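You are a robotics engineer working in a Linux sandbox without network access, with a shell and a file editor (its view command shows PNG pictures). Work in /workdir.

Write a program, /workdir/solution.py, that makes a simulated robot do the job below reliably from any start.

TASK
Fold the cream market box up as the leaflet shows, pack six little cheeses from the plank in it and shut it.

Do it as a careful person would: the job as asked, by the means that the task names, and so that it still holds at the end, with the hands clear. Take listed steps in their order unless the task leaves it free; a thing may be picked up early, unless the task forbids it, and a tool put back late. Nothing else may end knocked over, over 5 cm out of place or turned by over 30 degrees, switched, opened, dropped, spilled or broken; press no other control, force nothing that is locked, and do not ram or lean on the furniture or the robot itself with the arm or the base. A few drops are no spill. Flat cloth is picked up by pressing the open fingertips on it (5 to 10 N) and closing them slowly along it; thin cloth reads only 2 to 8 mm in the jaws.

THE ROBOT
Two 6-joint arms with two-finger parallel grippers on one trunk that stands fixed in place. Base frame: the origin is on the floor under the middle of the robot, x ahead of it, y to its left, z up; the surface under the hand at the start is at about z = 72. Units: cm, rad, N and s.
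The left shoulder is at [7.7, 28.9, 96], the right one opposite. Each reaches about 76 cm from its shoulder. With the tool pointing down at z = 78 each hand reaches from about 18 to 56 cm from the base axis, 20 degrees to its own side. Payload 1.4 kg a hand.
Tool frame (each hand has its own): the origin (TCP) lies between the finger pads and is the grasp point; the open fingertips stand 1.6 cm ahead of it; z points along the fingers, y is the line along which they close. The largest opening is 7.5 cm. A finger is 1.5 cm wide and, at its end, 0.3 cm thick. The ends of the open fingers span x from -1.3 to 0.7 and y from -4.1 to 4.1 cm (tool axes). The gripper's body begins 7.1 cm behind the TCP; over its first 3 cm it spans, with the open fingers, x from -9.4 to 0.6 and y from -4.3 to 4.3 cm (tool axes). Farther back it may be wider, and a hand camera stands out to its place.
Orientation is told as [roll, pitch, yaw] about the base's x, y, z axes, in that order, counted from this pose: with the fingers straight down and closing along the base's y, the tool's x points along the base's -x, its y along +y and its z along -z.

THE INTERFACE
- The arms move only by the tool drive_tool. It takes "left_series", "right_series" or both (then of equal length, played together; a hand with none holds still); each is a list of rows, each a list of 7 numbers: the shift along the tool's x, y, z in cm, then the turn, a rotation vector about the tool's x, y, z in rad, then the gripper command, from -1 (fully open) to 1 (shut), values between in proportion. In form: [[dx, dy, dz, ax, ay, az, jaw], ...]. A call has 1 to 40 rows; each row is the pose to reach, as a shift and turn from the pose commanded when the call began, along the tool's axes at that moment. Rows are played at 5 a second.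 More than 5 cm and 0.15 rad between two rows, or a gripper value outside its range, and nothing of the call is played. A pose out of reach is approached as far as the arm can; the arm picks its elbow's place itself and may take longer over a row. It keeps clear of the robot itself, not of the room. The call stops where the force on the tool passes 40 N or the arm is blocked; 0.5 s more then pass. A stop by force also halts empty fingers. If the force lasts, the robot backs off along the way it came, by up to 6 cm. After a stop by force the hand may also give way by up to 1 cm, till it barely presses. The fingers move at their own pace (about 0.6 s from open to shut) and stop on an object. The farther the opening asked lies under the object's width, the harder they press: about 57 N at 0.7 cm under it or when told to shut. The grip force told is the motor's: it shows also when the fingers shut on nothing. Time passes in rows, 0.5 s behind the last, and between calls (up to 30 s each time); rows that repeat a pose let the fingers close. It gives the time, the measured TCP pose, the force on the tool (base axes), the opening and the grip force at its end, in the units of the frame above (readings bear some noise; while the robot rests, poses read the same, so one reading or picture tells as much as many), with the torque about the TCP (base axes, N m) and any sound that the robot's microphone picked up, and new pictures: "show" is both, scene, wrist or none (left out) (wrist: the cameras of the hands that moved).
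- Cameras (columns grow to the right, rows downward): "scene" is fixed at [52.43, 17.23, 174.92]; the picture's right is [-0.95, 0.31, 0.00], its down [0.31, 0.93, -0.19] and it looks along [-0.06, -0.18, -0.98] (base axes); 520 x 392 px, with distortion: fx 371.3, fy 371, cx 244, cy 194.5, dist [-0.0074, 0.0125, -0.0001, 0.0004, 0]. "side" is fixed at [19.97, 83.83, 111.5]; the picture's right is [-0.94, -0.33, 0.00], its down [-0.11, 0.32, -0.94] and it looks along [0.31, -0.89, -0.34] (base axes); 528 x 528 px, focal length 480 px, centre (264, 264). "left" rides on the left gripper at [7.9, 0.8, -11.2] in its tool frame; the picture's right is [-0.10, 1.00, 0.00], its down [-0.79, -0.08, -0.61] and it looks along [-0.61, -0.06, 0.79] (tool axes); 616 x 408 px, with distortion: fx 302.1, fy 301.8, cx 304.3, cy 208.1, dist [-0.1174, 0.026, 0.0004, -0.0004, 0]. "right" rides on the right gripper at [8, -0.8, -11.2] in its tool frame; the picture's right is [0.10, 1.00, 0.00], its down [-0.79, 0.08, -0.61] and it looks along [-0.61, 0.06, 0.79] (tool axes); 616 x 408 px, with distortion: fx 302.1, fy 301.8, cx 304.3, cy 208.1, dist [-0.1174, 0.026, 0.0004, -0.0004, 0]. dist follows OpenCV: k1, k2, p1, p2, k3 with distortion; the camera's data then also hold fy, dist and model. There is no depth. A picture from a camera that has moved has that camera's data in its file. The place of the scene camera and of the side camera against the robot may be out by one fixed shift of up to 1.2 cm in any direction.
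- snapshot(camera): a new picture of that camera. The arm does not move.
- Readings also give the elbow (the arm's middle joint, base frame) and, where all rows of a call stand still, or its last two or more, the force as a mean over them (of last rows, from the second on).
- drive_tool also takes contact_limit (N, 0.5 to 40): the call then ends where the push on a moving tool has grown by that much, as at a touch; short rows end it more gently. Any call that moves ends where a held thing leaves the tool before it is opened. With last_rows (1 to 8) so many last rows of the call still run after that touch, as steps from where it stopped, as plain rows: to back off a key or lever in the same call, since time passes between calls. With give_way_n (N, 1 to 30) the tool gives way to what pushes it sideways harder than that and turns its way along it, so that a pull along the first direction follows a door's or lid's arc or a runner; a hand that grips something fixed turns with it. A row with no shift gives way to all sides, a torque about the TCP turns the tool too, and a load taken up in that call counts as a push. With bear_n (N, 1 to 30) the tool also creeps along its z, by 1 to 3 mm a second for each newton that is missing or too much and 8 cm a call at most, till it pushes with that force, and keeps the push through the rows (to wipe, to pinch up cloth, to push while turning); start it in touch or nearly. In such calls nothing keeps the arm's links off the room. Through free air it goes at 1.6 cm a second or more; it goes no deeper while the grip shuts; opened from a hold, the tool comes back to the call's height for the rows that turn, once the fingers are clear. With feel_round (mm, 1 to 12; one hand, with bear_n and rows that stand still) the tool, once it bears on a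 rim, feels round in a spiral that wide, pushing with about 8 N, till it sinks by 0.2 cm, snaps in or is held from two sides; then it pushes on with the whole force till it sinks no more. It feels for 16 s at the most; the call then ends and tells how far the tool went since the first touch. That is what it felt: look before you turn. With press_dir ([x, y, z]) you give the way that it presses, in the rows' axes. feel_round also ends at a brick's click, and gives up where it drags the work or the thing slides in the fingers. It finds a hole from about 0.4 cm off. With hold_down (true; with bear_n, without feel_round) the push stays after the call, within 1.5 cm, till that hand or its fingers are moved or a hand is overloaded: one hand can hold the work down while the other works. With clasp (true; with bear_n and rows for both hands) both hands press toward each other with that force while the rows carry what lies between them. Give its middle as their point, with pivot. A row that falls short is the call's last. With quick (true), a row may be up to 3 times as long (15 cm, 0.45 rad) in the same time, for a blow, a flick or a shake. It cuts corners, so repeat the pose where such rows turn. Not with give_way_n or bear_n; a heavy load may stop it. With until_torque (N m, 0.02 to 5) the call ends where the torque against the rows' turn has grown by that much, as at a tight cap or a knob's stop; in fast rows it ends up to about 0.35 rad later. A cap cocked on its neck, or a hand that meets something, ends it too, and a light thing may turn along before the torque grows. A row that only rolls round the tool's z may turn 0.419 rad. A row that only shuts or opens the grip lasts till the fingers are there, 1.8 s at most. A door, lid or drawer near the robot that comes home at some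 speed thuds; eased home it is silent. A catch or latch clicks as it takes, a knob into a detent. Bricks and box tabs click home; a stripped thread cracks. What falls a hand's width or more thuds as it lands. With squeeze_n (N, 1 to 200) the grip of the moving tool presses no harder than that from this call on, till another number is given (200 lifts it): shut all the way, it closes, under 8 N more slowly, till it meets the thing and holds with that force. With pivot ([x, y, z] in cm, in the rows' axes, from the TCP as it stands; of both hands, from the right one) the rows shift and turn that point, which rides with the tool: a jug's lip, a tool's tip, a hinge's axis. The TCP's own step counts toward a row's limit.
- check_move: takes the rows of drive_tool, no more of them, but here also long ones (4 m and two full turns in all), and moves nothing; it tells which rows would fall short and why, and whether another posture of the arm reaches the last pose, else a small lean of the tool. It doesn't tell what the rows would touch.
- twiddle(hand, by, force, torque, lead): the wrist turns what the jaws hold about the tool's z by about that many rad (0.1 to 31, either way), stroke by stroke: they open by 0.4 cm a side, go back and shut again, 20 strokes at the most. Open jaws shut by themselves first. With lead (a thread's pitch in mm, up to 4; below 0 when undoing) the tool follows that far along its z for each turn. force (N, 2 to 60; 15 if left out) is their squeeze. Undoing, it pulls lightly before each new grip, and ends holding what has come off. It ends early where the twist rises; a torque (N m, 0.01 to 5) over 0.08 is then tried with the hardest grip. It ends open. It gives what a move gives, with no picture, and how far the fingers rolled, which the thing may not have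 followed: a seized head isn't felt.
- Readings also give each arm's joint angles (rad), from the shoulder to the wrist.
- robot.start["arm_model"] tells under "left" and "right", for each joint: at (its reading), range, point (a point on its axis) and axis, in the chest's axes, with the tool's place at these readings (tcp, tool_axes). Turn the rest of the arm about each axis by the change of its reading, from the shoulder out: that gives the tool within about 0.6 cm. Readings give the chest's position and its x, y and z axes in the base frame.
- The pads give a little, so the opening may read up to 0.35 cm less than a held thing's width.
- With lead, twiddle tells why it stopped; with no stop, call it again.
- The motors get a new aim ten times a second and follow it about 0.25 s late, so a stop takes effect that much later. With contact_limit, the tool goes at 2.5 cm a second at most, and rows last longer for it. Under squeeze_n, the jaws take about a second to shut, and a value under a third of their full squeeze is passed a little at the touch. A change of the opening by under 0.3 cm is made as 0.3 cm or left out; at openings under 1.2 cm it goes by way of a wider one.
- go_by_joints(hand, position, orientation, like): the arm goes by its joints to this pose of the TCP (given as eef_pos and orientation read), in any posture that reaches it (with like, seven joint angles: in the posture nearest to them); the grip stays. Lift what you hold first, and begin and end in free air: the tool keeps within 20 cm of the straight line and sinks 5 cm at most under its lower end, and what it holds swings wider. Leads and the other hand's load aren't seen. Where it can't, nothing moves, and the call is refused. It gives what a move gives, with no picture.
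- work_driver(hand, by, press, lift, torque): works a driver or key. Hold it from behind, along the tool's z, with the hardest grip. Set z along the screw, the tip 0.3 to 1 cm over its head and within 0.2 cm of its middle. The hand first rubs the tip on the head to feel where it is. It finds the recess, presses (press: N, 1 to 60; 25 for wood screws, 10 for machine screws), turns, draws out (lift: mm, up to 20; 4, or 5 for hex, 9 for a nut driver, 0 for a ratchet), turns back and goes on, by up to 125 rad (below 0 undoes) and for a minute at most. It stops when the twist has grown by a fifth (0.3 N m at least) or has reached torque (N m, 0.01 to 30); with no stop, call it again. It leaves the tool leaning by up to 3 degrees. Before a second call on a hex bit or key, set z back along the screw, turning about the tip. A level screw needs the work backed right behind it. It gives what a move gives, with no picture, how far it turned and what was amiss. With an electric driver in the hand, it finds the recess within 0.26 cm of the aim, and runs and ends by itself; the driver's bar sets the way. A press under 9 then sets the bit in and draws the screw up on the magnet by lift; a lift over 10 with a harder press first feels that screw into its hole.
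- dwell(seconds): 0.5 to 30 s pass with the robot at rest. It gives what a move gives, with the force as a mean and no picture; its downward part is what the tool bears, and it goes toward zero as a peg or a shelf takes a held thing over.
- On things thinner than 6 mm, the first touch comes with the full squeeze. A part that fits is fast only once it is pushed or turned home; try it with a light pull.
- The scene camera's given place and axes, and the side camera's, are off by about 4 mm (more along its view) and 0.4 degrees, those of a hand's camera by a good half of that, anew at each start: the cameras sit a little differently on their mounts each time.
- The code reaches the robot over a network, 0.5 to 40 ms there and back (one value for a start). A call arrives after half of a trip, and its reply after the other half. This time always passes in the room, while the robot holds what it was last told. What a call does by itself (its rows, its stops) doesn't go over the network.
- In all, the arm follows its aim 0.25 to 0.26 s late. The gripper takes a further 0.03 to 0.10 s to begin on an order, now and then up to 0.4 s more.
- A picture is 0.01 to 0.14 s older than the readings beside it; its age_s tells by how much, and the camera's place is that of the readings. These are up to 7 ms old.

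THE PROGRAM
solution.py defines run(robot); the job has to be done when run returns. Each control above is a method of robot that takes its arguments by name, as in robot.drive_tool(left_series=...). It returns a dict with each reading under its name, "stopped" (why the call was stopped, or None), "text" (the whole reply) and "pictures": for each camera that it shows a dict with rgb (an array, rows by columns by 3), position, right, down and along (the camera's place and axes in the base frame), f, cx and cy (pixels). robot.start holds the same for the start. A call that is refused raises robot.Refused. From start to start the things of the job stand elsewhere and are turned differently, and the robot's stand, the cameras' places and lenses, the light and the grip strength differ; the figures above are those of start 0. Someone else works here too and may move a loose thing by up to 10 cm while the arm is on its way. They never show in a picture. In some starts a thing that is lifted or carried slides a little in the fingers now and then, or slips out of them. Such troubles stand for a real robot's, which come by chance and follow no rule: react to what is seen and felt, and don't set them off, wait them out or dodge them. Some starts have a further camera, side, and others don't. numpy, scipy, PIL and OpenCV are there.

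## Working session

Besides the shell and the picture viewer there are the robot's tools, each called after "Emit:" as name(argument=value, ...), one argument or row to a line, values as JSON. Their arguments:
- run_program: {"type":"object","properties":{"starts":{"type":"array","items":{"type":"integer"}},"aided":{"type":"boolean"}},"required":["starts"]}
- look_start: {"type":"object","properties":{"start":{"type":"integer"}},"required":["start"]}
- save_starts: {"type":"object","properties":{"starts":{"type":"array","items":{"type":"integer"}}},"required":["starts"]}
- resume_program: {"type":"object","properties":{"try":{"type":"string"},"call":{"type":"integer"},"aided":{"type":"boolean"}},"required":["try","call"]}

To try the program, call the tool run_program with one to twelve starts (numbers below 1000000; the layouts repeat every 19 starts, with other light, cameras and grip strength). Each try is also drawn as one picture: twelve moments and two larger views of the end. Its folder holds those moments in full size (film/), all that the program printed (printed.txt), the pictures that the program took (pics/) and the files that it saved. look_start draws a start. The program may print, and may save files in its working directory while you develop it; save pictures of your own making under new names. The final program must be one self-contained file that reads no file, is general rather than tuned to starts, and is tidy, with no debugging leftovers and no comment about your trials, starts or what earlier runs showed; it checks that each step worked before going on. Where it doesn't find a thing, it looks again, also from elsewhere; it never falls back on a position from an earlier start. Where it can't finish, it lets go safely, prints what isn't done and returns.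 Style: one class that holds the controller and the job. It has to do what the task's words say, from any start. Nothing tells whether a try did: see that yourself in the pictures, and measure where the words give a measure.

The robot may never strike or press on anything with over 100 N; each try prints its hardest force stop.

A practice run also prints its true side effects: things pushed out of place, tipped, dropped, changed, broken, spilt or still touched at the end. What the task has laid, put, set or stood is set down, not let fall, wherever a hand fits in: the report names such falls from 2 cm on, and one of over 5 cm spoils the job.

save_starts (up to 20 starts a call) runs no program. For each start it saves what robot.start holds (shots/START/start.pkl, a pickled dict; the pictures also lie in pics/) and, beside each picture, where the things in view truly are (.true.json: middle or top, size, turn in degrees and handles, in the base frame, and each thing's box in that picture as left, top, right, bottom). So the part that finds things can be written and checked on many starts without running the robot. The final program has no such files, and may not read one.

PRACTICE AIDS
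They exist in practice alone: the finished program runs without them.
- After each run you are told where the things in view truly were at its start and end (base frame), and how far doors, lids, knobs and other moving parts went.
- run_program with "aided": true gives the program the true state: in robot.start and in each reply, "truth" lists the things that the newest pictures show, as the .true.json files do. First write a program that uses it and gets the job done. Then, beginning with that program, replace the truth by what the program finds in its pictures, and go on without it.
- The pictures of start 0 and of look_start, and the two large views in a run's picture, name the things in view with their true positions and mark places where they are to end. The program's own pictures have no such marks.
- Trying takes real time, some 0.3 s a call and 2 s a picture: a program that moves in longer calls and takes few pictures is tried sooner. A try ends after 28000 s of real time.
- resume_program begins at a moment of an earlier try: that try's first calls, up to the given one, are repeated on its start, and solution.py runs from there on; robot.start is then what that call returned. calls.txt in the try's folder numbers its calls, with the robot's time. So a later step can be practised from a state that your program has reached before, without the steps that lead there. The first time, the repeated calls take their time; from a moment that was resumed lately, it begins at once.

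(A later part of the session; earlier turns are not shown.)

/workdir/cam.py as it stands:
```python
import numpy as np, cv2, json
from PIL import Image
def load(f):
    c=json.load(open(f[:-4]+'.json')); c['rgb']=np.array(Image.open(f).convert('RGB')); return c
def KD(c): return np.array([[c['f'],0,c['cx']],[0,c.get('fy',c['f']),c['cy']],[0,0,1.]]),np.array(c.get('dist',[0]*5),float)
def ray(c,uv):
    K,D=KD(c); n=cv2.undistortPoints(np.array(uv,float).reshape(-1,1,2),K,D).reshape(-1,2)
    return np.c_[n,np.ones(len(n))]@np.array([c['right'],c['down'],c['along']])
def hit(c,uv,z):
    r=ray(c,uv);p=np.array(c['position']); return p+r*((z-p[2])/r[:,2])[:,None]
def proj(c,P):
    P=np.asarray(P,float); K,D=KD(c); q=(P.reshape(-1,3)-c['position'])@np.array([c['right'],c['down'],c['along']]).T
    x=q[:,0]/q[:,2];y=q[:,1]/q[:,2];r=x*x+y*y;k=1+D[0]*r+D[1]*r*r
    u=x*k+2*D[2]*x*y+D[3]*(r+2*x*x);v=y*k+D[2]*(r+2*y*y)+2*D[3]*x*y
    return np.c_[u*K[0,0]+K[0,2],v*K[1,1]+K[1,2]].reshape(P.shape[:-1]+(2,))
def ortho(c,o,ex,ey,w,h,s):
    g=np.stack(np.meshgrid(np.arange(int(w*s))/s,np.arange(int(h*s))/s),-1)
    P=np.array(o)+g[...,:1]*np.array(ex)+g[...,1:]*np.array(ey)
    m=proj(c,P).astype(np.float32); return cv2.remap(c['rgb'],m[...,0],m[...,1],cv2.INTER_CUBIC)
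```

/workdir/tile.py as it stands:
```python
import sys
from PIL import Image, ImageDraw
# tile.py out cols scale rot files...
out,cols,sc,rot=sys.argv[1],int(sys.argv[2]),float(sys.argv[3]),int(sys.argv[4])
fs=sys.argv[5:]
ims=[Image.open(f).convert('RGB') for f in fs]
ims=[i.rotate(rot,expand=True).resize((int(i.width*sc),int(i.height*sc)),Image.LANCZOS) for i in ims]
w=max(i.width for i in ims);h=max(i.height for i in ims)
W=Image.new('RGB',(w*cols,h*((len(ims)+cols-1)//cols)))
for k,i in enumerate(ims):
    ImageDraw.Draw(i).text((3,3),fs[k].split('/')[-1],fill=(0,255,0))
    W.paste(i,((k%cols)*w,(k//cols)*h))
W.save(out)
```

View /workdir/tmp/t.png

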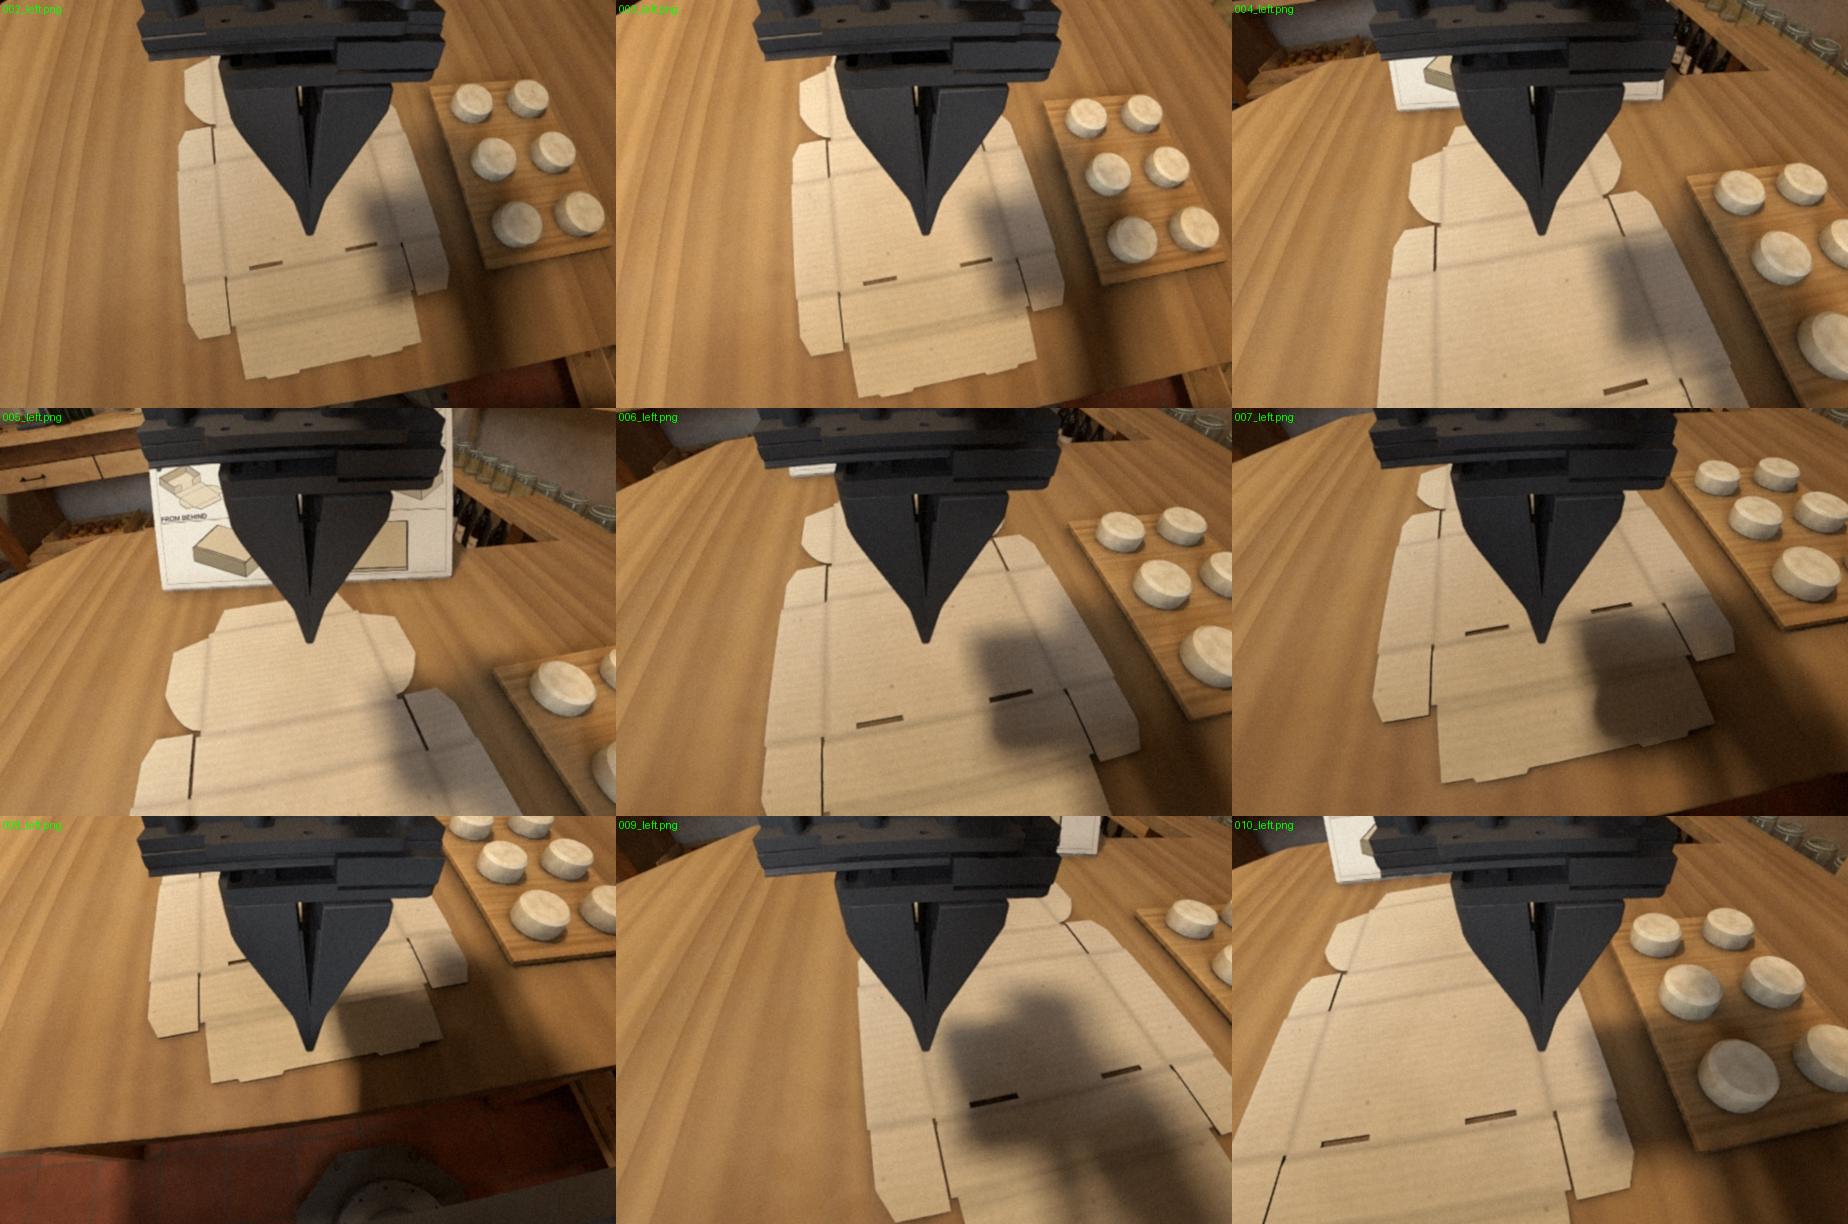

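View /workdir/tmp/o.png

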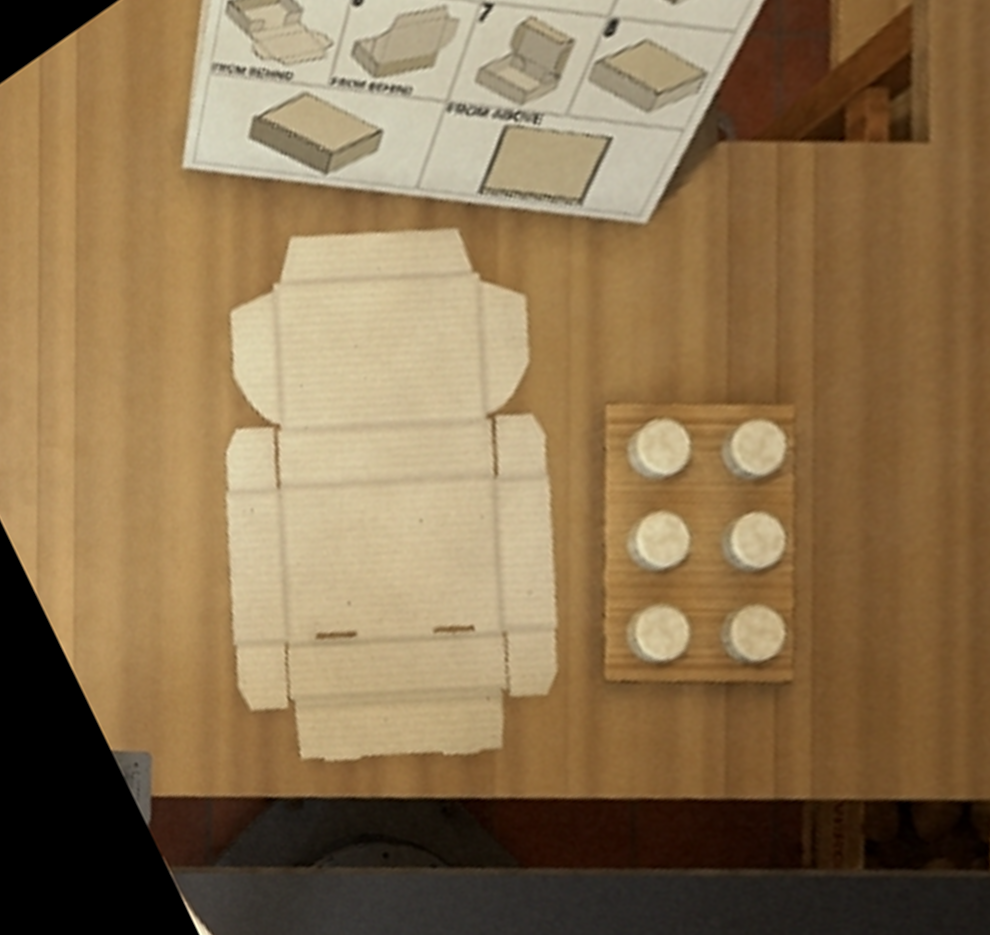

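```bash
cd /workdir; python3 - <<'EOF'
from cam import *
import glob
o=np.array([43.4,14.0,72.3]); a=np.radians(3.2); u=np.array([np.cos(a),np.sin(a),0]); v=np.array([-np.sin(a),np.cos(a),0])
c=load('runs/004_start8/pics/013_scene.png')
S=30
im=ortho(c,o-20*u+17*v,u,-v,52,34,S)
im=np.clip((im.astype(float)-60)*1.6,0,255).astype(np.uint8)
for k in range(-20,33,2):
    cv2.putText(im,str(k),((k+20)*S-8,12),0,.4,(0,0,255))
    for m in range(-16,17,2):
        cv2.circle(im,((k+20)*S,(17-m)*S),1,(0,0,255),-1)
for m in range(-16,17,2): cv2.putText(im,str(m),(3,(17-m)*S+4),0,.4,(0,0,255))
Image.fromarray(im).save('tmp/o.png')
EOF
python3 - <<'EOF'
from PIL import Image
a=Image.open('/workdir/runs/004_start8/pics/015_side.png'); b=Image.open('/workdir/runs/004_start8/pics/016_left.png').rotate(180)
W=Image.new('RGB',(1056+924,1056)); W.paste(a.resize((1056,1056),Image.LANCZOS),(0,0)); W.paste(b.resize((924,612),Image.LANCZOS),(1056,0)); W.point(lambda x:255*(x/255)**.7).save('/workdir/tmp/t.png')
EOF
```

```text
(no output)
```

View /workdir/tmp/o.png

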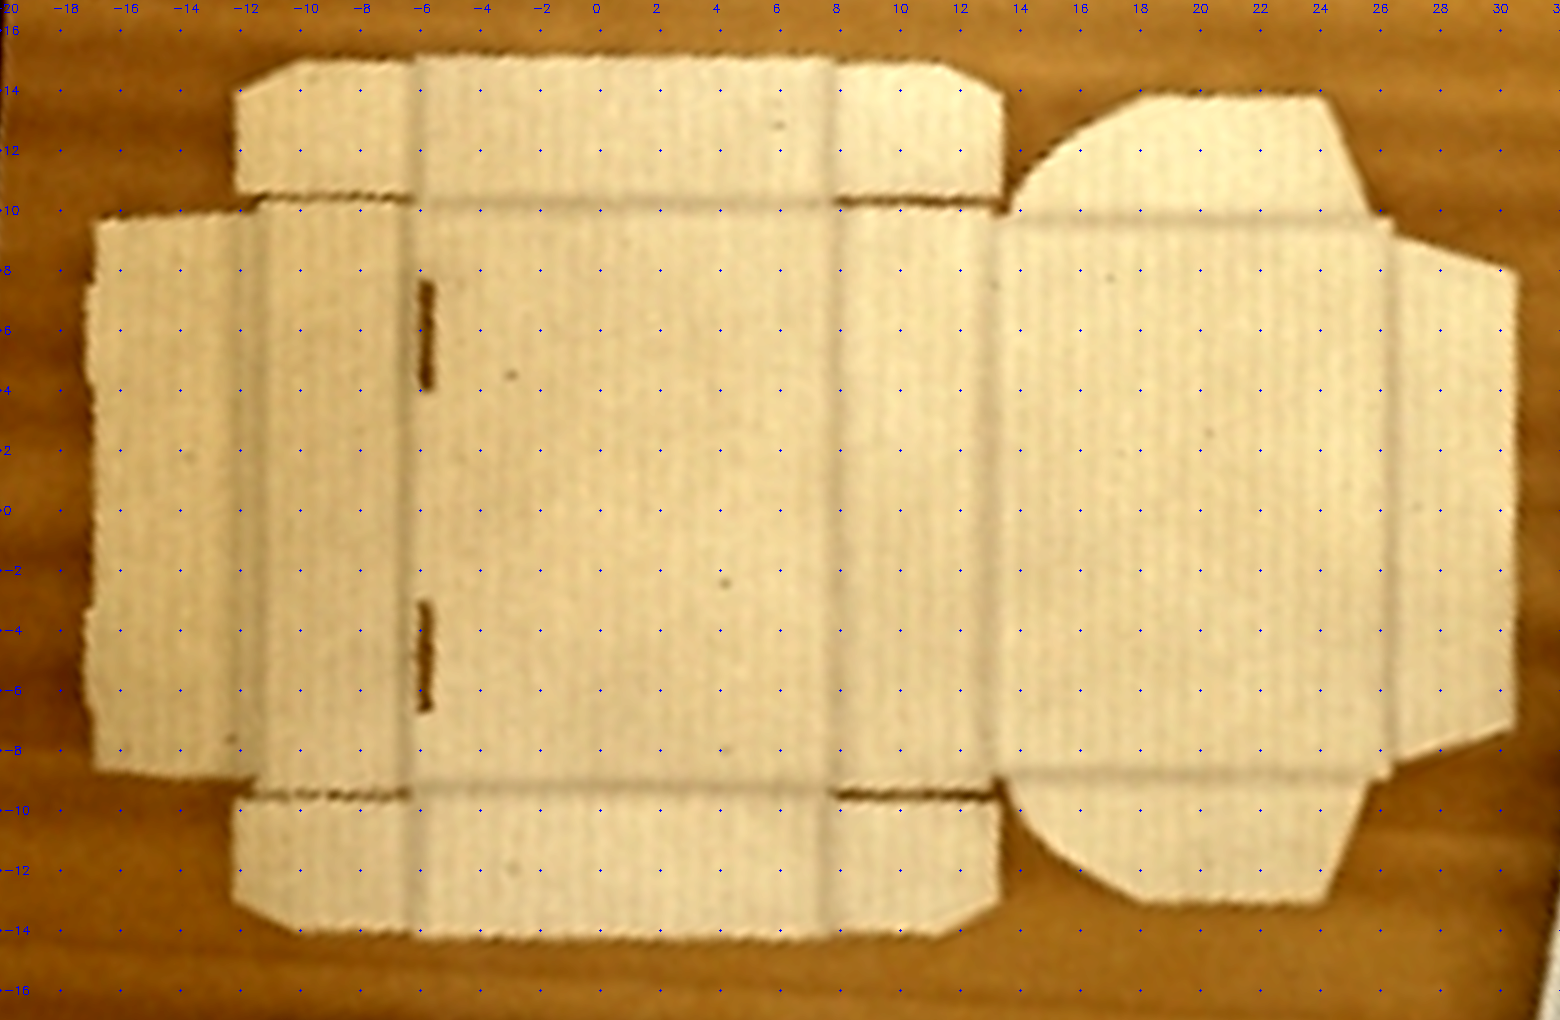

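View /workdir/tmp/t.png

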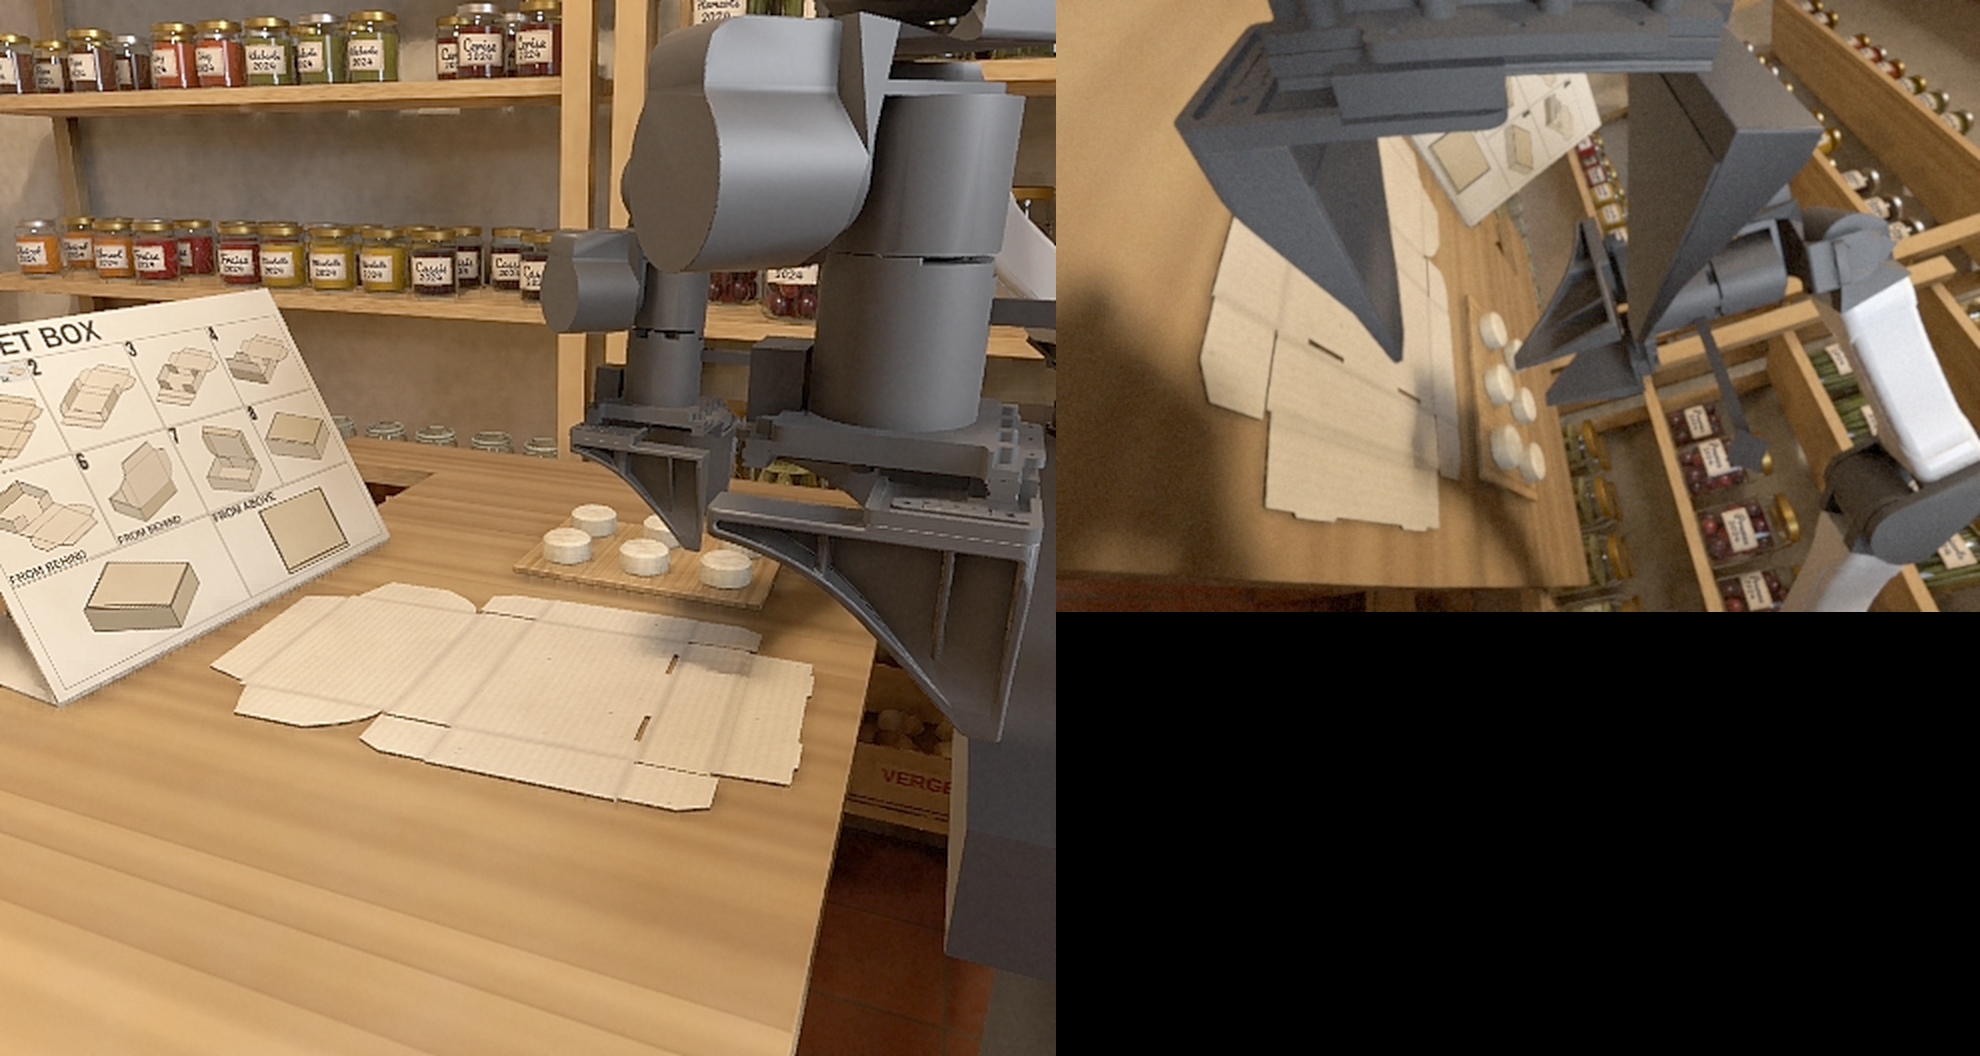

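```bash
cd /workdir; cat > base.py <<'EOF'
import numpy as np, pickle, cv2
from scipy.spatial.transform import Rotation as Rot
np.set_printoptions(precision=2,suppress=True,linewidth=200)
R0=np.diag([-1.,1,-1])
def rpy(r,p,y): return Rot.from_euler('xyz',[r,p,y]).as_matrix()@R0
def Rx(d): return Rot.from_rotvec([np.radians(d),0,0]).as_matrix()
def Ry(d): return Rot.from_rotvec([0,np.radians(d),0]).as_matrix()
def Rz(d): return Rot.from_rotvec([0,0,np.radians(d)]).as_matrix()
H=('left','right')
def jaw(w): return float(np.clip(1-2*w/7.5,-1,1))
class C:
    def __init__(s,robot):
        s.r=robot; s.last=robot.start; s.p={};s.R={};s.w={}
        for h in H: s.sync(h); s.w[h]=s.last[h+'_grip_width']
        s.ang={}; s.note()
    def sync(s,h): s.p[h],s.R[h]=s.meas(h)
    def meas(s,h): return np.array(s.last[h+'_eef_pos']),rpy(*s.last[h+'_orientation'])
    def note(s):
        t=s.last.get('truth'); s.ang={}
        if not t: return
        for x in (t['things'] if isinstance(t,dict) else t):
            if x['name']=='cream market box': s.box=x
            if 'now' in x: s.ang[x['name'][17:]]=x['now']
    def rows(s,h,way,step,rs):
        p,R,w=s.p[h],s.R[h],s.w[h]; out=[]
        for (p1,R1,w1) in way:
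            p1=p if p1 is None else np.array(p1,float); R1=R if R1 is None else R1; w1=w if w1 is None else w1
            d=p1-p; a=Rot.from_matrix(R.T@R1).as_rotvec()
            n=int(np.ceil(max(1,np.linalg.norm(d)/step,np.linalg.norm(a)/rs)))
            out+=[(p+d*k/n,R@Rot.from_rotvec(a*k/n).as_matrix(),w1) for k in range(1,n+1)]
            p,R,w=p1,R1,w1
        return out
    def go(s,left=None,right=None,step=3,rs=.12,tag='',**kw):
        P={h:s.rows(h,w,step,rs) for h,w in (('left',left),('right',right)) if w}
        n=max(map(len,P.values()))
        for h in P: P[h]+=[P[h][-1]]*(n-len(P[h]))
        for i in range(0,n,40):
            a={}
            for h in P:
                a[h+'_series']=[[*map(float,s.R[h].T@(p-s.p[h])),*map(float,Rot.from_matrix(s.R[h].T@R).as_rotvec()),jaw(w)] for p,R,w in P[h][i:i+40]]
            s.last=s.r.drive_tool(**a,**kw); s.note()
            for h in P: s.p[h],s.R[h],s.w[h]=P[h][i:i+40][-1]
            extra=[l for l in s.last['text'].split('\n') if not l.startswith(('time','left_','right_','chest','truth')) and 'joints allow' not in l]
            for h in P:
                p,R=s.meas(h)
                print(tag,h[0],'at',p,'d',p-s.p[h],'dr',np.degrees(Rot.from_matrix(R@s.R[h].T).as_rotvec()).round(1),'F',s.last[h+'_force'],'w',s.last[h+'_grip_width'],s.last['stopped'] or '',*extra)
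            if s.ang: print('     box',s.box['centre'],s.box['yaw'],s.box['tilt'],{k:v for k,v in s.ang.items() if abs(v)>.5})
            if s.last['stopped']:
                for h in P: s.sync(h)
                return
    def snap(s,*cams):
        for c in cams:
            r=s.r.snapshot(camera=c)
    def frame(s):
        s.o=np.array([*s.box['centre'][:2],72.]); s.B=Rz(s.box['yaw']+90)
    def T(s,uvz,R,w=None,tip=(0,0,1.6)):
        R=s.B@R@R0; return (s.o+s.B@np.array(uvz,float)-R@np.array(tip),R,w)
I=np.eye(3)
EOF
cat > mk.sh <<'EOF'
#!/bin/bash
cat /workdir/base.py - > /workdir/solution.py
EOF
chmod +x mk.sh; ./mk.sh <<'EOF'
def run(robot):
    c=C(robot); c.frame(); T=c.T
    RL=Rx(-30); tl=(0,3.75,1.6)
    c.go(left=[T((0,17,8),RL,7.5,tl)])
    c.go(right=[T((0,-2,8),Rx(25),0)])
    c.go(left=[T((0,16.5,1),RL,7.5,tl)],right=[T((0,-2,1),Rx(25),0)],show='both'); c.snap('side')
    for z in (0,-.5,-1):
        c.go(right=[T((0,-2,z),Rx(25),0)],step=.3)
    for z in (0.3,0,-.3,-.6):
        c.go(left=[T((0,16.5,z),RL,7.5,tl)],step=.3)
    c.go(left=[T((0,15,-.3),RL,7.5,tl)],step=.5,show='both')
    c.go(left=[T((0,13.5,-.3),RL,7.5,tl)],step=.5,show='both'); c.snap('side')
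    c.go(left=[T((0,13.3,1),RL,7.5,tl)],step=.3,show='both')
    c.go(left=[T((0,13,2),RL,7.5,tl)],step=.3,show='both'); c.snap('side')
    c.go(left=[T((0,11.5,3),RL,7.5,tl)],step=.3,show='both')
    c.go(left=[T((0,10,3.5),RL,7.5,tl)],step=.3,show='both'); c.snap('side')
    c.go(left=[T((0,15,3.5),RL,7.5,tl)],step=.5,show='both')
    c.last=robot.dwell(seconds=5)
    c.go(left=[T((0,15,3.5),RL,7.5,tl)],step=.5,show='both'); c.snap('side')
EOF
```

```text
(no output)
```

Emit:
run_program(
  starts=[0],
  aided=true,
)

```text
start 0: the program ran to its end; ended at 30 s after 24 calls; force stops 0; side effects: cheese box is still touched; picture: runs/005_start0/film.png
truly, at the start (base frame, cm): cream market box middle [41.6, 13.0, 72.1], turned -88.0 degrees; little cheese middle [45.0, -17.7, 74.2], turned 120.0 degrees; cream market box inside top [41.8, 13.0, 72.3], turned -88.0 degrees; little cheese middle [36.8, -17.7, 74.2], turned -5.0 degrees; little cheese middle [36.8, -9.3, 74.2], turned -59.0 degrees; little cheese middle [53.2, -17.7, 74.2], turned 66.0 degrees; little cheese middle [45.0, -9.3, 74.2], turned -162.0 degrees; little cheese middle [53.2, -9.3, 74.2], turned -56.0 degrees; plank middle [45.0, -13.5, 72.5], turned -90.0 degrees; cream market box front wall middle [32.0, 12.6, 72.1], turned to -0.0 degrees (shut 90.0, open 0.0); cream market box wall top middle [29.2, 12.5, 72.1], turned to 0.0 degrees (shut 90.0, open 0.0); cream market box inner wall middle [26.5, 12.4, 72.1], turned to 0.0 degrees (shut 90.0, open 0.0); cream market box right front ear middle [32.4, 0.5, 72.1], turned to -0.0 degrees (shut 90.0, open 0.0); cream market box right side middle [42.1, 0.9, 72.1], turned to 0.0 degrees (shut 90.0, open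 0.0); cream market box left front ear middle [31.4, 24.7, 72.1], turned to -0.0 degrees (shut 90.0, open 0.0); cream market box left side middle [41.2, 25.1, 72.1], turned to -0.0 degrees (shut 90.0, open 0.0)
truly, at the end (base frame, cm): cream market box middle [41.7, 13.1, 72.1], turned -88.0 degrees; little cheese middle [45.0, -17.7, 74.2], turned 120.0 degrees; cream market box inside top [41.8, 13.1, 72.3], turned -88.0 degrees; little cheese middle [36.8, -17.7, 74.2], turned -5.0 degrees; little cheese middle [36.8, -9.3, 74.2], turned -59.0 degrees; little cheese middle [53.2, -17.7, 74.2], turned 66.0 degrees; little cheese middle [45.0, -9.3, 74.2], turned -162.0 degrees; little cheese middle [53.2, -9.3, 74.2], turned -56.0 degrees; cream market box left side middle [41.2, 25.2, 72.1], turned to 0.0 degrees (shut 90.0, open 0.0); cream market box right side middle [42.1, 1.0, 72.2], turned to 0.0 degrees (shut 90.0, open 0.0); cream market box back wall middle [51.3, 13.5, 72.1], turned to 0.0 degrees (shut 90.0, open 0.0); cream market box front wall middle [32.1, 12.7, 72.2], turned to 0.0 degrees (shut 90.0, open 0.0); cream market box left back ear middle [50.8, 25.6, 72.2], turned to 0.0 degrees (shut 90.0, open 0.0); cream market box left front ear middle [31.5, 24.8, 72.2], turned to 0.0 degrees (shut 90.0, open 0.0); cream market box right back ear middle [51.7, 1.4, 72.2], turned to 0.0 degrees (shut 90.0, open 0.0); cream market box right front ear middle [32.4, 0.6, 72.2], turned to 0.0 degrees (shut 90.0, open 0.0)
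truly, parts that move: cream market box front wall turns from 90 (shut) to 0 (open) degrees: -0 at the start, -0 to -0 on the way, 0 at the end; cream market box wall top turns from 90 (shut) to 0 (open) degrees: 0 at the start, 0 to 0 on the way, 0 at the end; cream market box inner wall turns from 90 (shut) to 0 (open) degrees: 0 at the start, 0 to 0 on the way, 0 at the end; cream market box right front ear turns from 90 (shut) to 0 (open) degrees: -0 at the start, -0 to -0 on the way, 0 at the end; cream market box right side turns from 90 (shut) to 0 (open) degrees: 0 at the start, 0 to 0 on the way, 0 at the end; cream market box left front ear turns from 90 (shut) to 0 (open) degrees: -0 at the start, -0 to -0 on the way, 0 at the end; cream market box left side turns from 90 (shut) to 0 (open) degrees: -0 at the start, -0 to -0 on the way, 0 at the end; cream market box left back ear turns from 90 (shut) to 0 (open) degrees: 0 at the start, 0 to 0 on the way, 0 at the end
 l at [40.92 27.56 83.32] d [-0.17  0.02  0.06] dr [0.3 0.3 0.3] F [-1.1, -0.2, 0.4] w 7.49 
     box [41.6, 13.0, 72.1] -88.0 0 {}
 r at [41.78 10.34 81.6 ] d [0.09 0.01 0.15] dr [-0.  -0.5 -0.2] F [-2.3, -0.6, -0.7] w 0.0 
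     box [41.6, 13.0, 72.1] -88.0 0 {}
 l at [41.19 27.22 76.53] d [0.08 0.18 0.27] dr [ 0.4 -0.2  0.2] F [-0.2, 0.0, 0.8] w 7.49 
 r at [41.99 10.3  74.83] d [ 0.3  -0.03  0.38] dr [ 0.  -0.6 -0.4] F [0.7, 1.6, -0.4] w 0.0 
     box [41.6, 13.0, 72.1] -88.0 0 {}
 r at [41.88 10.38 74.62] d [0.19 0.05 1.17] dr [ 0.4 -0.4 -0.1] F [-1.3, -1.4, 2.9] w 0.0 
     box [41.6, 13.0, 72.1] -88.0 0 {}
 r at [41.84 10.43 74.56] d [0.15 0.1  1.61] dr [ 0.5 -0.3  0. ] F [-1.5, -1.9, 3.8] w 0.0 
     box [41.6, 13.1, 72.1] -88.0 0 {}
 r at [41.85 10.5  74.52] d [0.16 0.17 2.07] dr [ 0.8 -0.1  0. ] F [-1.2, -2.4, 5.8] w 0.0 
     box [41.7, 13.1, 72.1] -88.0 0 {}
 l at [41.21 27.24 75.71] d [0.1  0.2  0.15] dr [ 0.4 -0.3  0.2] F [1.1, 0.8, 1.3] w 7.49 
     box [41.7, 13.1, 72.1] -88.0 0 {}
 l at [41.17 27.25 75.44] d [0.06 0.21 0.18] dr [ 0.4 -0.2  0.2] F [0.2, 0.0, 0.2] w 7.49 
     box [41.7, 13.1, 72.1] -88.0 0 {}
 l at [41.2  27.26 75.28] d [0.09 0.22 0.32] dr [ 0.4 -0.2  0.2] F [-0.2, 1.0, 1.7] w 7.49 
     box [41.7, 13.1, 72.1] -88.0 0 {}
 l at [41.22 27.21 75.26] d [0.11 0.17 0.6 ] dr [ 0.4 -0.3  0.2] F [-0.6, 0.5, 3.5] w 7.49 
     box [41.7, 13.1, 72.1] -88.0 0 {}
 l at [41.37 26.82 75.25] d [0.21 1.28 0.29] dr [1.6 0.  0.9] F [0.5, 3.9, 4.7] w 7.49 
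     box [41.7, 13.1, 72.1] -88.0 0 {}
 l at [41.54 24.84 75.26] d [0.33 0.79 0.3 ] dr [ 1.9 -0.5  0.3] F [0.8, 1.2, 0.8] w 7.49 
     box [41.7, 13.1, 72.1] -88.0 0 {}
 l at [41.26 24.35 75.84] d [ 0.04  0.5  -0.42] dr [ 1.3 -0.2  0. ] F [1.1, 0.6, 0.1] w 7.49 
     box [41.7, 13.1, 72.1] -88.0 0 {}
 l at [41.1  23.99 76.68] d [-0.13  0.44 -0.58] dr [1.2 0.3 0.2] F [0.3, -0.1, -0.2] w 7.49 
     box [41.7, 13.1, 72.1] -88.0 0 {}
 l at [41.23 22.46 77.73] d [-0.05  0.41 -0.53] dr [1.2 0.2 0.1] F [-0.3, -0.5, -0.6] w 7.49 
     box [41.7, 13.1, 72.1] -88.0 0 {}
 l at [41.2  20.93 78.36] d [-0.14  0.38 -0.4 ] dr [1.2 0.4 0.2] F [0.7, 0.4, 0.2] w 7.49 
     box [41.7, 13.1, 72.1] -88.0 0 {}
 l at [41.19 25.65 78.75] d [ 0.03  0.11 -0.01] dr [ 1.  -0.1  0.3] F [-0.1, -0.7, -0.1] w 7.49 
     box [41.7, 13.1, 72.1] -88.0 0 {}
 l at [41.18 25.68 78.74] d [ 0.02  0.14 -0.02] dr [ 1.  -0.1  0.3] F [0.3, -0.7, -0.4] w 7.49 
     box [41.7, 13.1, 72.1] -88.0 0 {}
```

```bash
cd /workdir; ls runs/005_start0/pics | grep png | tr '\n' ' '; cd runs/005_start0/pics; python3 /workdir/tile.py /workdir/tmp/t.png 3 1 180 $(ls *left.png | sed -n '2,4p'); python3 - <<'EOF'
from PIL import Image
import glob
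f=sorted(glob.glob('*side.png'))
a=Image.open('/workdir/tmp/t.png'); W=Image.new('RGB',(1848,408+500)); W.paste(a,(0,0))
for k in (1,2,3): W.paste(Image.open(f[k]).crop((120,200,428,450)).resize((616,500),Image.LANCZOS),((k-1)*616,408))
W.save('/workdir/tmp/t.png')
EOF
```

```text
000_left.png 000_right.png 000_scene.png 000_side.png 003_left.png 003_right.png 003_scene.png 004_side.png 013_left.png 013_scene.png 014_left.png 014_scene.png 015_side.png 016_left.png 016_scene.png 017_left.png 017_scene.png 018_side.png 019_left.png 019_scene.png 020_left.png 020_scene.png 021_side.png 022_left.png 022_scene.png 025_left.png 025_scene.png 026_side.png 
```

View /workdir/tmp/t.png

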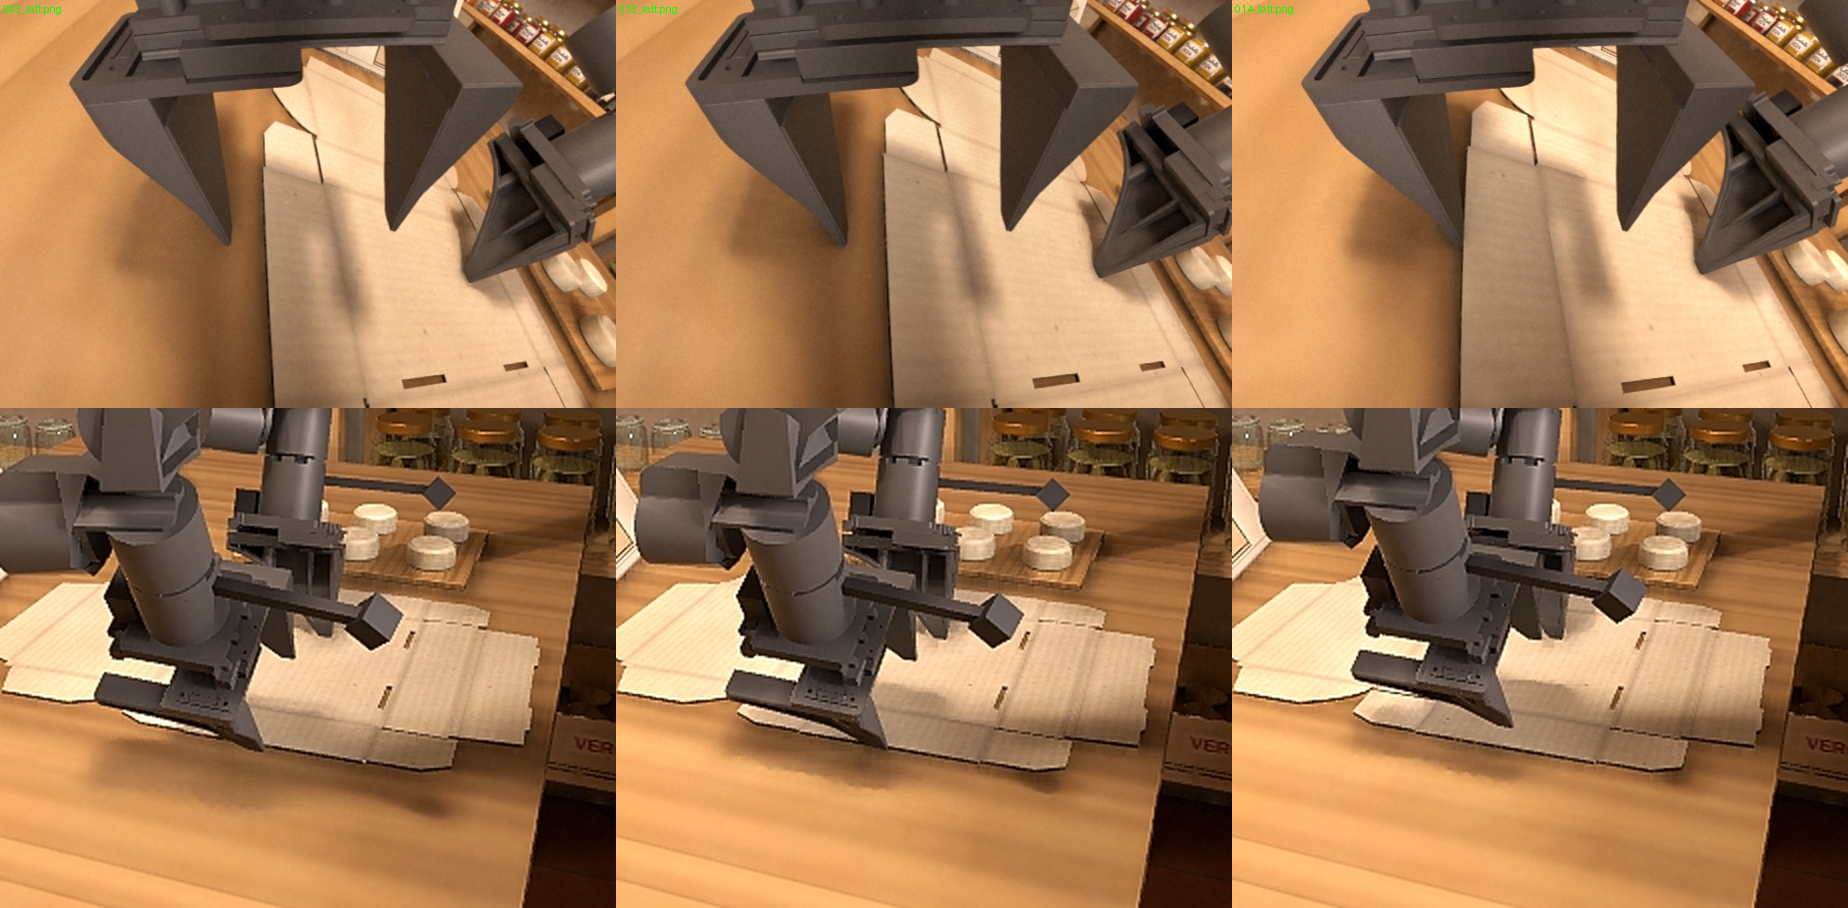

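```bash
cd /workdir; python3 - <<'EOF'
s=open('base.py').read()
s=s.replace("H=('left','right')","H=('left','right')\nLOG=open('log.txt','w')\ndef log(*a): print(*a,file=LOG,flush=True)").replace("                print(tag","                log(tag").replace("if s.ang: print(","if s.ang: log(")
open('base.py','w').write(s)
EOF
./mk.sh <<'EOF'
def run(robot):
    c=C(robot); c.frame(); T=c.T
    RL=Rx(-30); tl=(0,3.75,1.6)
    c.go(left=[T((0,17,8),RL,7.5,tl)])
    c.go(right=[T((0,-2,8),Rx(25),0)])
    c.go(left=[T((0,15,1),RL,7.5,tl)],right=[T((0,-2,1),Rx(25),0)])
    c.go(right=[T((0,-2,-2),Rx(25),0)],left=[T((0,15,-.5),RL,7.5,tl)],step=.5)
    for v,z in ((13,-.5),(12,-.5),(12,.5),(12,1.5),(11.5,2.5),(10.5,3.2),(9,3.5),(8,3.5)):
        c.go(left=[T((0,v,z),RL,7.5,tl)],step=.4,show='wrist')
    c.go(left=[T((0,15,3.5),RL,7.5,tl)],step=1,show='wrist')
    c.last=robot.dwell(seconds=5)
    c.go(left=[T((0,15,3.5),RL,7.5,tl)],step=.5,show='wrist')
    for v,z in ((8,3.5),(6,3),(15,3)):
        c.go(left=[T((0,v,z),RL,7.5,tl)],step=1,show='wrist')
EOF
```

```text
(no output)
```

Emit:
run_program(
  starts=[0],
  aided=true,
)

```text
start 0: the program ran to its end; ended at 31 s after 18 calls; force stops 0; side effects: cheese box is still touched; picture: runs/006_start0/film.png
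truly, at the start (base frame, cm): cream market box middle [41.6, 13.0, 72.1], turned -88.0 degrees; little cheese middle [45.0, -17.7, 74.2], turned 120.0 degrees; cream market box inside top [41.8, 13.0, 72.3], turned -88.0 degrees; little cheese middle [36.8, -17.7, 74.2], turned -5.0 degrees; little cheese middle [36.8, -9.3, 74.2], turned -59.0 degrees; little cheese middle [53.2, -17.7, 74.2], turned 66.0 degrees; little cheese middle [45.0, -9.3, 74.2], turned -162.0 degrees; little cheese middle [53.2, -9.3, 74.2], turned -56.0 degrees; plank middle [45.0, -13.5, 72.5], turned -90.0 degrees; cream market box front wall middle [32.0, 12.6, 72.1], turned to -0.0 degrees (shut 90.0, open 0.0); cream market box wall top middle [29.2, 12.5, 72.1], turned to 0.0 degrees (shut 90.0, open 0.0); cream market box inner wall middle [26.5, 12.4, 72.1], turned to 0.0 degrees (shut 90.0, open 0.0); cream market box right front ear middle [32.4, 0.5, 72.1], turned to -0.0 degrees (shut 90.0, open 0.0); cream market box right side middle [42.1, 0.9, 72.1], turned to 0.0 degrees (shut 90.0, open 0.0); cream market box left front ear middle [31.4, 24.7, 72.1], turned to -0.0 degrees (shut 90.0, open 0.0); cream market box left side middle [41.2, 25.1, 72.1], turned to -0.0 degrees (shut 90.0, open 0.0)
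truly, at the end (base frame, cm): cream market box middle [41.7, 13.2, 72.1], turned -88.0 degrees; little cheese middle [45.0, -17.7, 74.2], turned 120.0 degrees; cream market box inside top [41.9, 13.2, 72.3], turned -88.0 degrees; little cheese middle [36.8, -17.7, 74.2], turned -5.0 degrees; little cheese middle [36.8, -9.3, 74.2], turned -59.0 degrees; little cheese middle [53.2, -17.7, 74.2], turned 66.0 degrees; little cheese middle [45.0, -9.3, 74.2], turned -162.0 degrees; little cheese middle [53.2, -9.3, 74.2], turned -56.0 degrees; cream market box left side middle [41.3, 25.3, 72.2], turned to 0.7 degrees (shut 90.0, open 0.0); cream market box right side middle [42.2, 1.1, 72.2], turned to 0.0 degrees (shut 90.0, open 0.0); cream market box back wall middle [51.4, 13.6, 72.2], turned to 0.0 degrees (shut 90.0, open 0.0); cream market box front wall middle [32.1, 12.8, 72.2], turned to 0.0 degrees (shut 90.0, open 0.0); cream market box left back ear middle [50.8, 25.7, 72.2], turned to 0.0 degrees (shut 90.0, open 0.0); cream market box left front ear middle [31.5, 24.9, 72.2], turned to 0.0 degrees (shut 90.0, open 0.0); cream market box right back ear middle [51.8, 1.5, 72.2], turned to 0.0 degrees (shut 90.0, open 0.0); cream market box right front ear middle [32.5, 0.7, 72.2], turned to 0.0 degrees (shut 90.0, open 0.0)
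truly, parts that move: cream market box front wall turns from 90 (shut) to 0 (open) degrees: -0 at the start, -0 to -0 on the way, 0 at the end; cream market box wall top turns from 90 (shut) to 0 (open) degrees: 0 at the start, 0 to 0 on the way, -0 at the end; cream market box inner wall turns from 90 (shut) to 0 (open) degrees: 0 at the start, 0 to 0 on the way, 0 at the end; cream market box right front ear turns from 90 (shut) to 0 (open) degrees: -0 at the start, -0 to -0 on the way, 0 at the end; cream market box right side turns from 90 (shut) to 0 (open) degrees: 0 at the start, 0 to 0 on the way, 0 at the end; cream market box left front ear turns from 90 (shut) to 0 (open) degrees: -0 at the start, -0 to -0 on the way, 0 at the end; cream market box left side turns from 90 (shut) to 0 (open) degrees: -0 at the start, -0 to 0.7 on the way, 0.7 at the end; cream market box left back ear turns from 90 (shut) to 0 (open) degrees: 0 at the start, 0 to 0 on the way, 0 at the end
```

```bash
cd /workdir; R=$(ls -d runs/* | tail -1); cat $R/log.txt | tail -n +8; python3 tile.py tmp/t.png 4 .7 180 $(ls $R/pics/*left.png | tail -n +2 | head -12)
```

```text
 l at [41.28 25.69 75.26] d [0.12 0.15 0.5 ] dr [ 0.5 -0.2  0.1] F [-1.2, 0.6, 3.7] w 7.49 
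 r at [41.89 10.61 74.45] d [0.2  0.28 3.  ] dr [ 1.2  0.2 -0.2] F [-1.6, -3.1, 8.1] w 0.0 
     box [41.7, 13.2, 72.1] -88.0 0 {}
 l at [41.48 24.98 75.18] d [0.25 1.43 0.42] dr [ 2.6 -0.1  0.9] F [0.8, 3.4, 5.6] w 7.49 
     box [41.7, 13.2, 72.1] -88.0 0 {}
 l at [41.55 24.71 75.1 ] d [0.28 2.16 0.34] dr [3.5 0.  1.3] F [-0.4, 7.3, 6.6] w 7.49 
     box [41.7, 13.2, 72.1] -88.0 0 {}
 l at [41.53 24.69 75.15] d [ 0.26  2.14 -0.61] dr [4.  0.  1.1] F [1.3, 5.4, 0.5] w 7.49 
     box [41.7, 13.2, 72.1] -88.0 0 {}
 l at [41.29 23.8  75.96] d [ 0.02  1.25 -0.8 ] dr [ 2.5 -0.1  0.2] F [0.3, -0.5, -0.7] w 7.49 
     box [41.7, 13.2, 72.1] -88.0 0 {'left side': 0.7}
 l at [41.3  22.44 77.24] d [ 0.02  0.39 -0.52] dr [ 1.3 -0.2  0.1] F [1.1, -0.2, -0.1] w 7.49 
     box [41.7, 13.2, 72.1] -88.0 0 {'left side': 0.7}
 l at [41.33 21.46 77.9 ] d [ 0.01  0.41 -0.56] dr [1.2 0.  0.2] F [0.9, -0.4, -0.2] w 7.49 
     box [41.7, 13.2, 72.1] -88.0 0 {'left side': 0.7}
 l at [41.21 19.95 78.35] d [-0.16  0.4  -0.41] dr [1.1 0.4 0.2] F [-0.9, 0.4, 0.2] w 7.49 
     box [41.7, 13.2, 72.1] -88.0 0 {'left side': 0.7}
 l at [41.19 19.   78.47] d [-0.22  0.45 -0.29] dr [1.1 0.6 0.2] F [0.1, 0.2, 0.4] w 7.49 
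     box [41.7, 13.2, 72.1] -88.0 0 {'left side': 0.7}
 l at [41.19 25.73 78.78] d [0.03 0.19 0.02] dr [ 0.7 -0.1  0.2] F [-2.0, -1.0, 0.2] w 7.49 
     box [41.7, 13.2, 72.1] -88.0 0 {'left side': 0.7}
 l at [41.24 25.72 78.77] d [0.08 0.18 0.01] dr [ 0.7 -0.3  0.3] F [-0.4, 0.2, 0.1] w 7.49 
     box [41.7, 13.2, 72.1] -88.0 0 {'left side': 0.7}
 l at [41.14 18.74 78.53] d [-0.27  0.19 -0.23] dr [0.5 0.6 0.1] F [1.9, 1.0, -0.5] w 7.49 
     box [41.7, 13.2, 72.1] -88.0 0 {'left side': 0.7}
 l at [41.36 16.63 78.49] d [-0.12  0.08  0.23] dr [ 0.2 -0.1  0.1] F [0.3, -0.3, 0.7] w 7.49 
     box [41.7, 13.2, 72.1] -88.0 0 {'left side': 0.7}
 l at [41.11 25.66 78.37] d [-0.05  0.12  0.11] dr [ 0.6 -0.2  0.2] F [1.2, -0.5, -0.8] w 7.49 
     box [41.7, 13.2, 72.1] -88.0 0 {'left side': 0.7}
```

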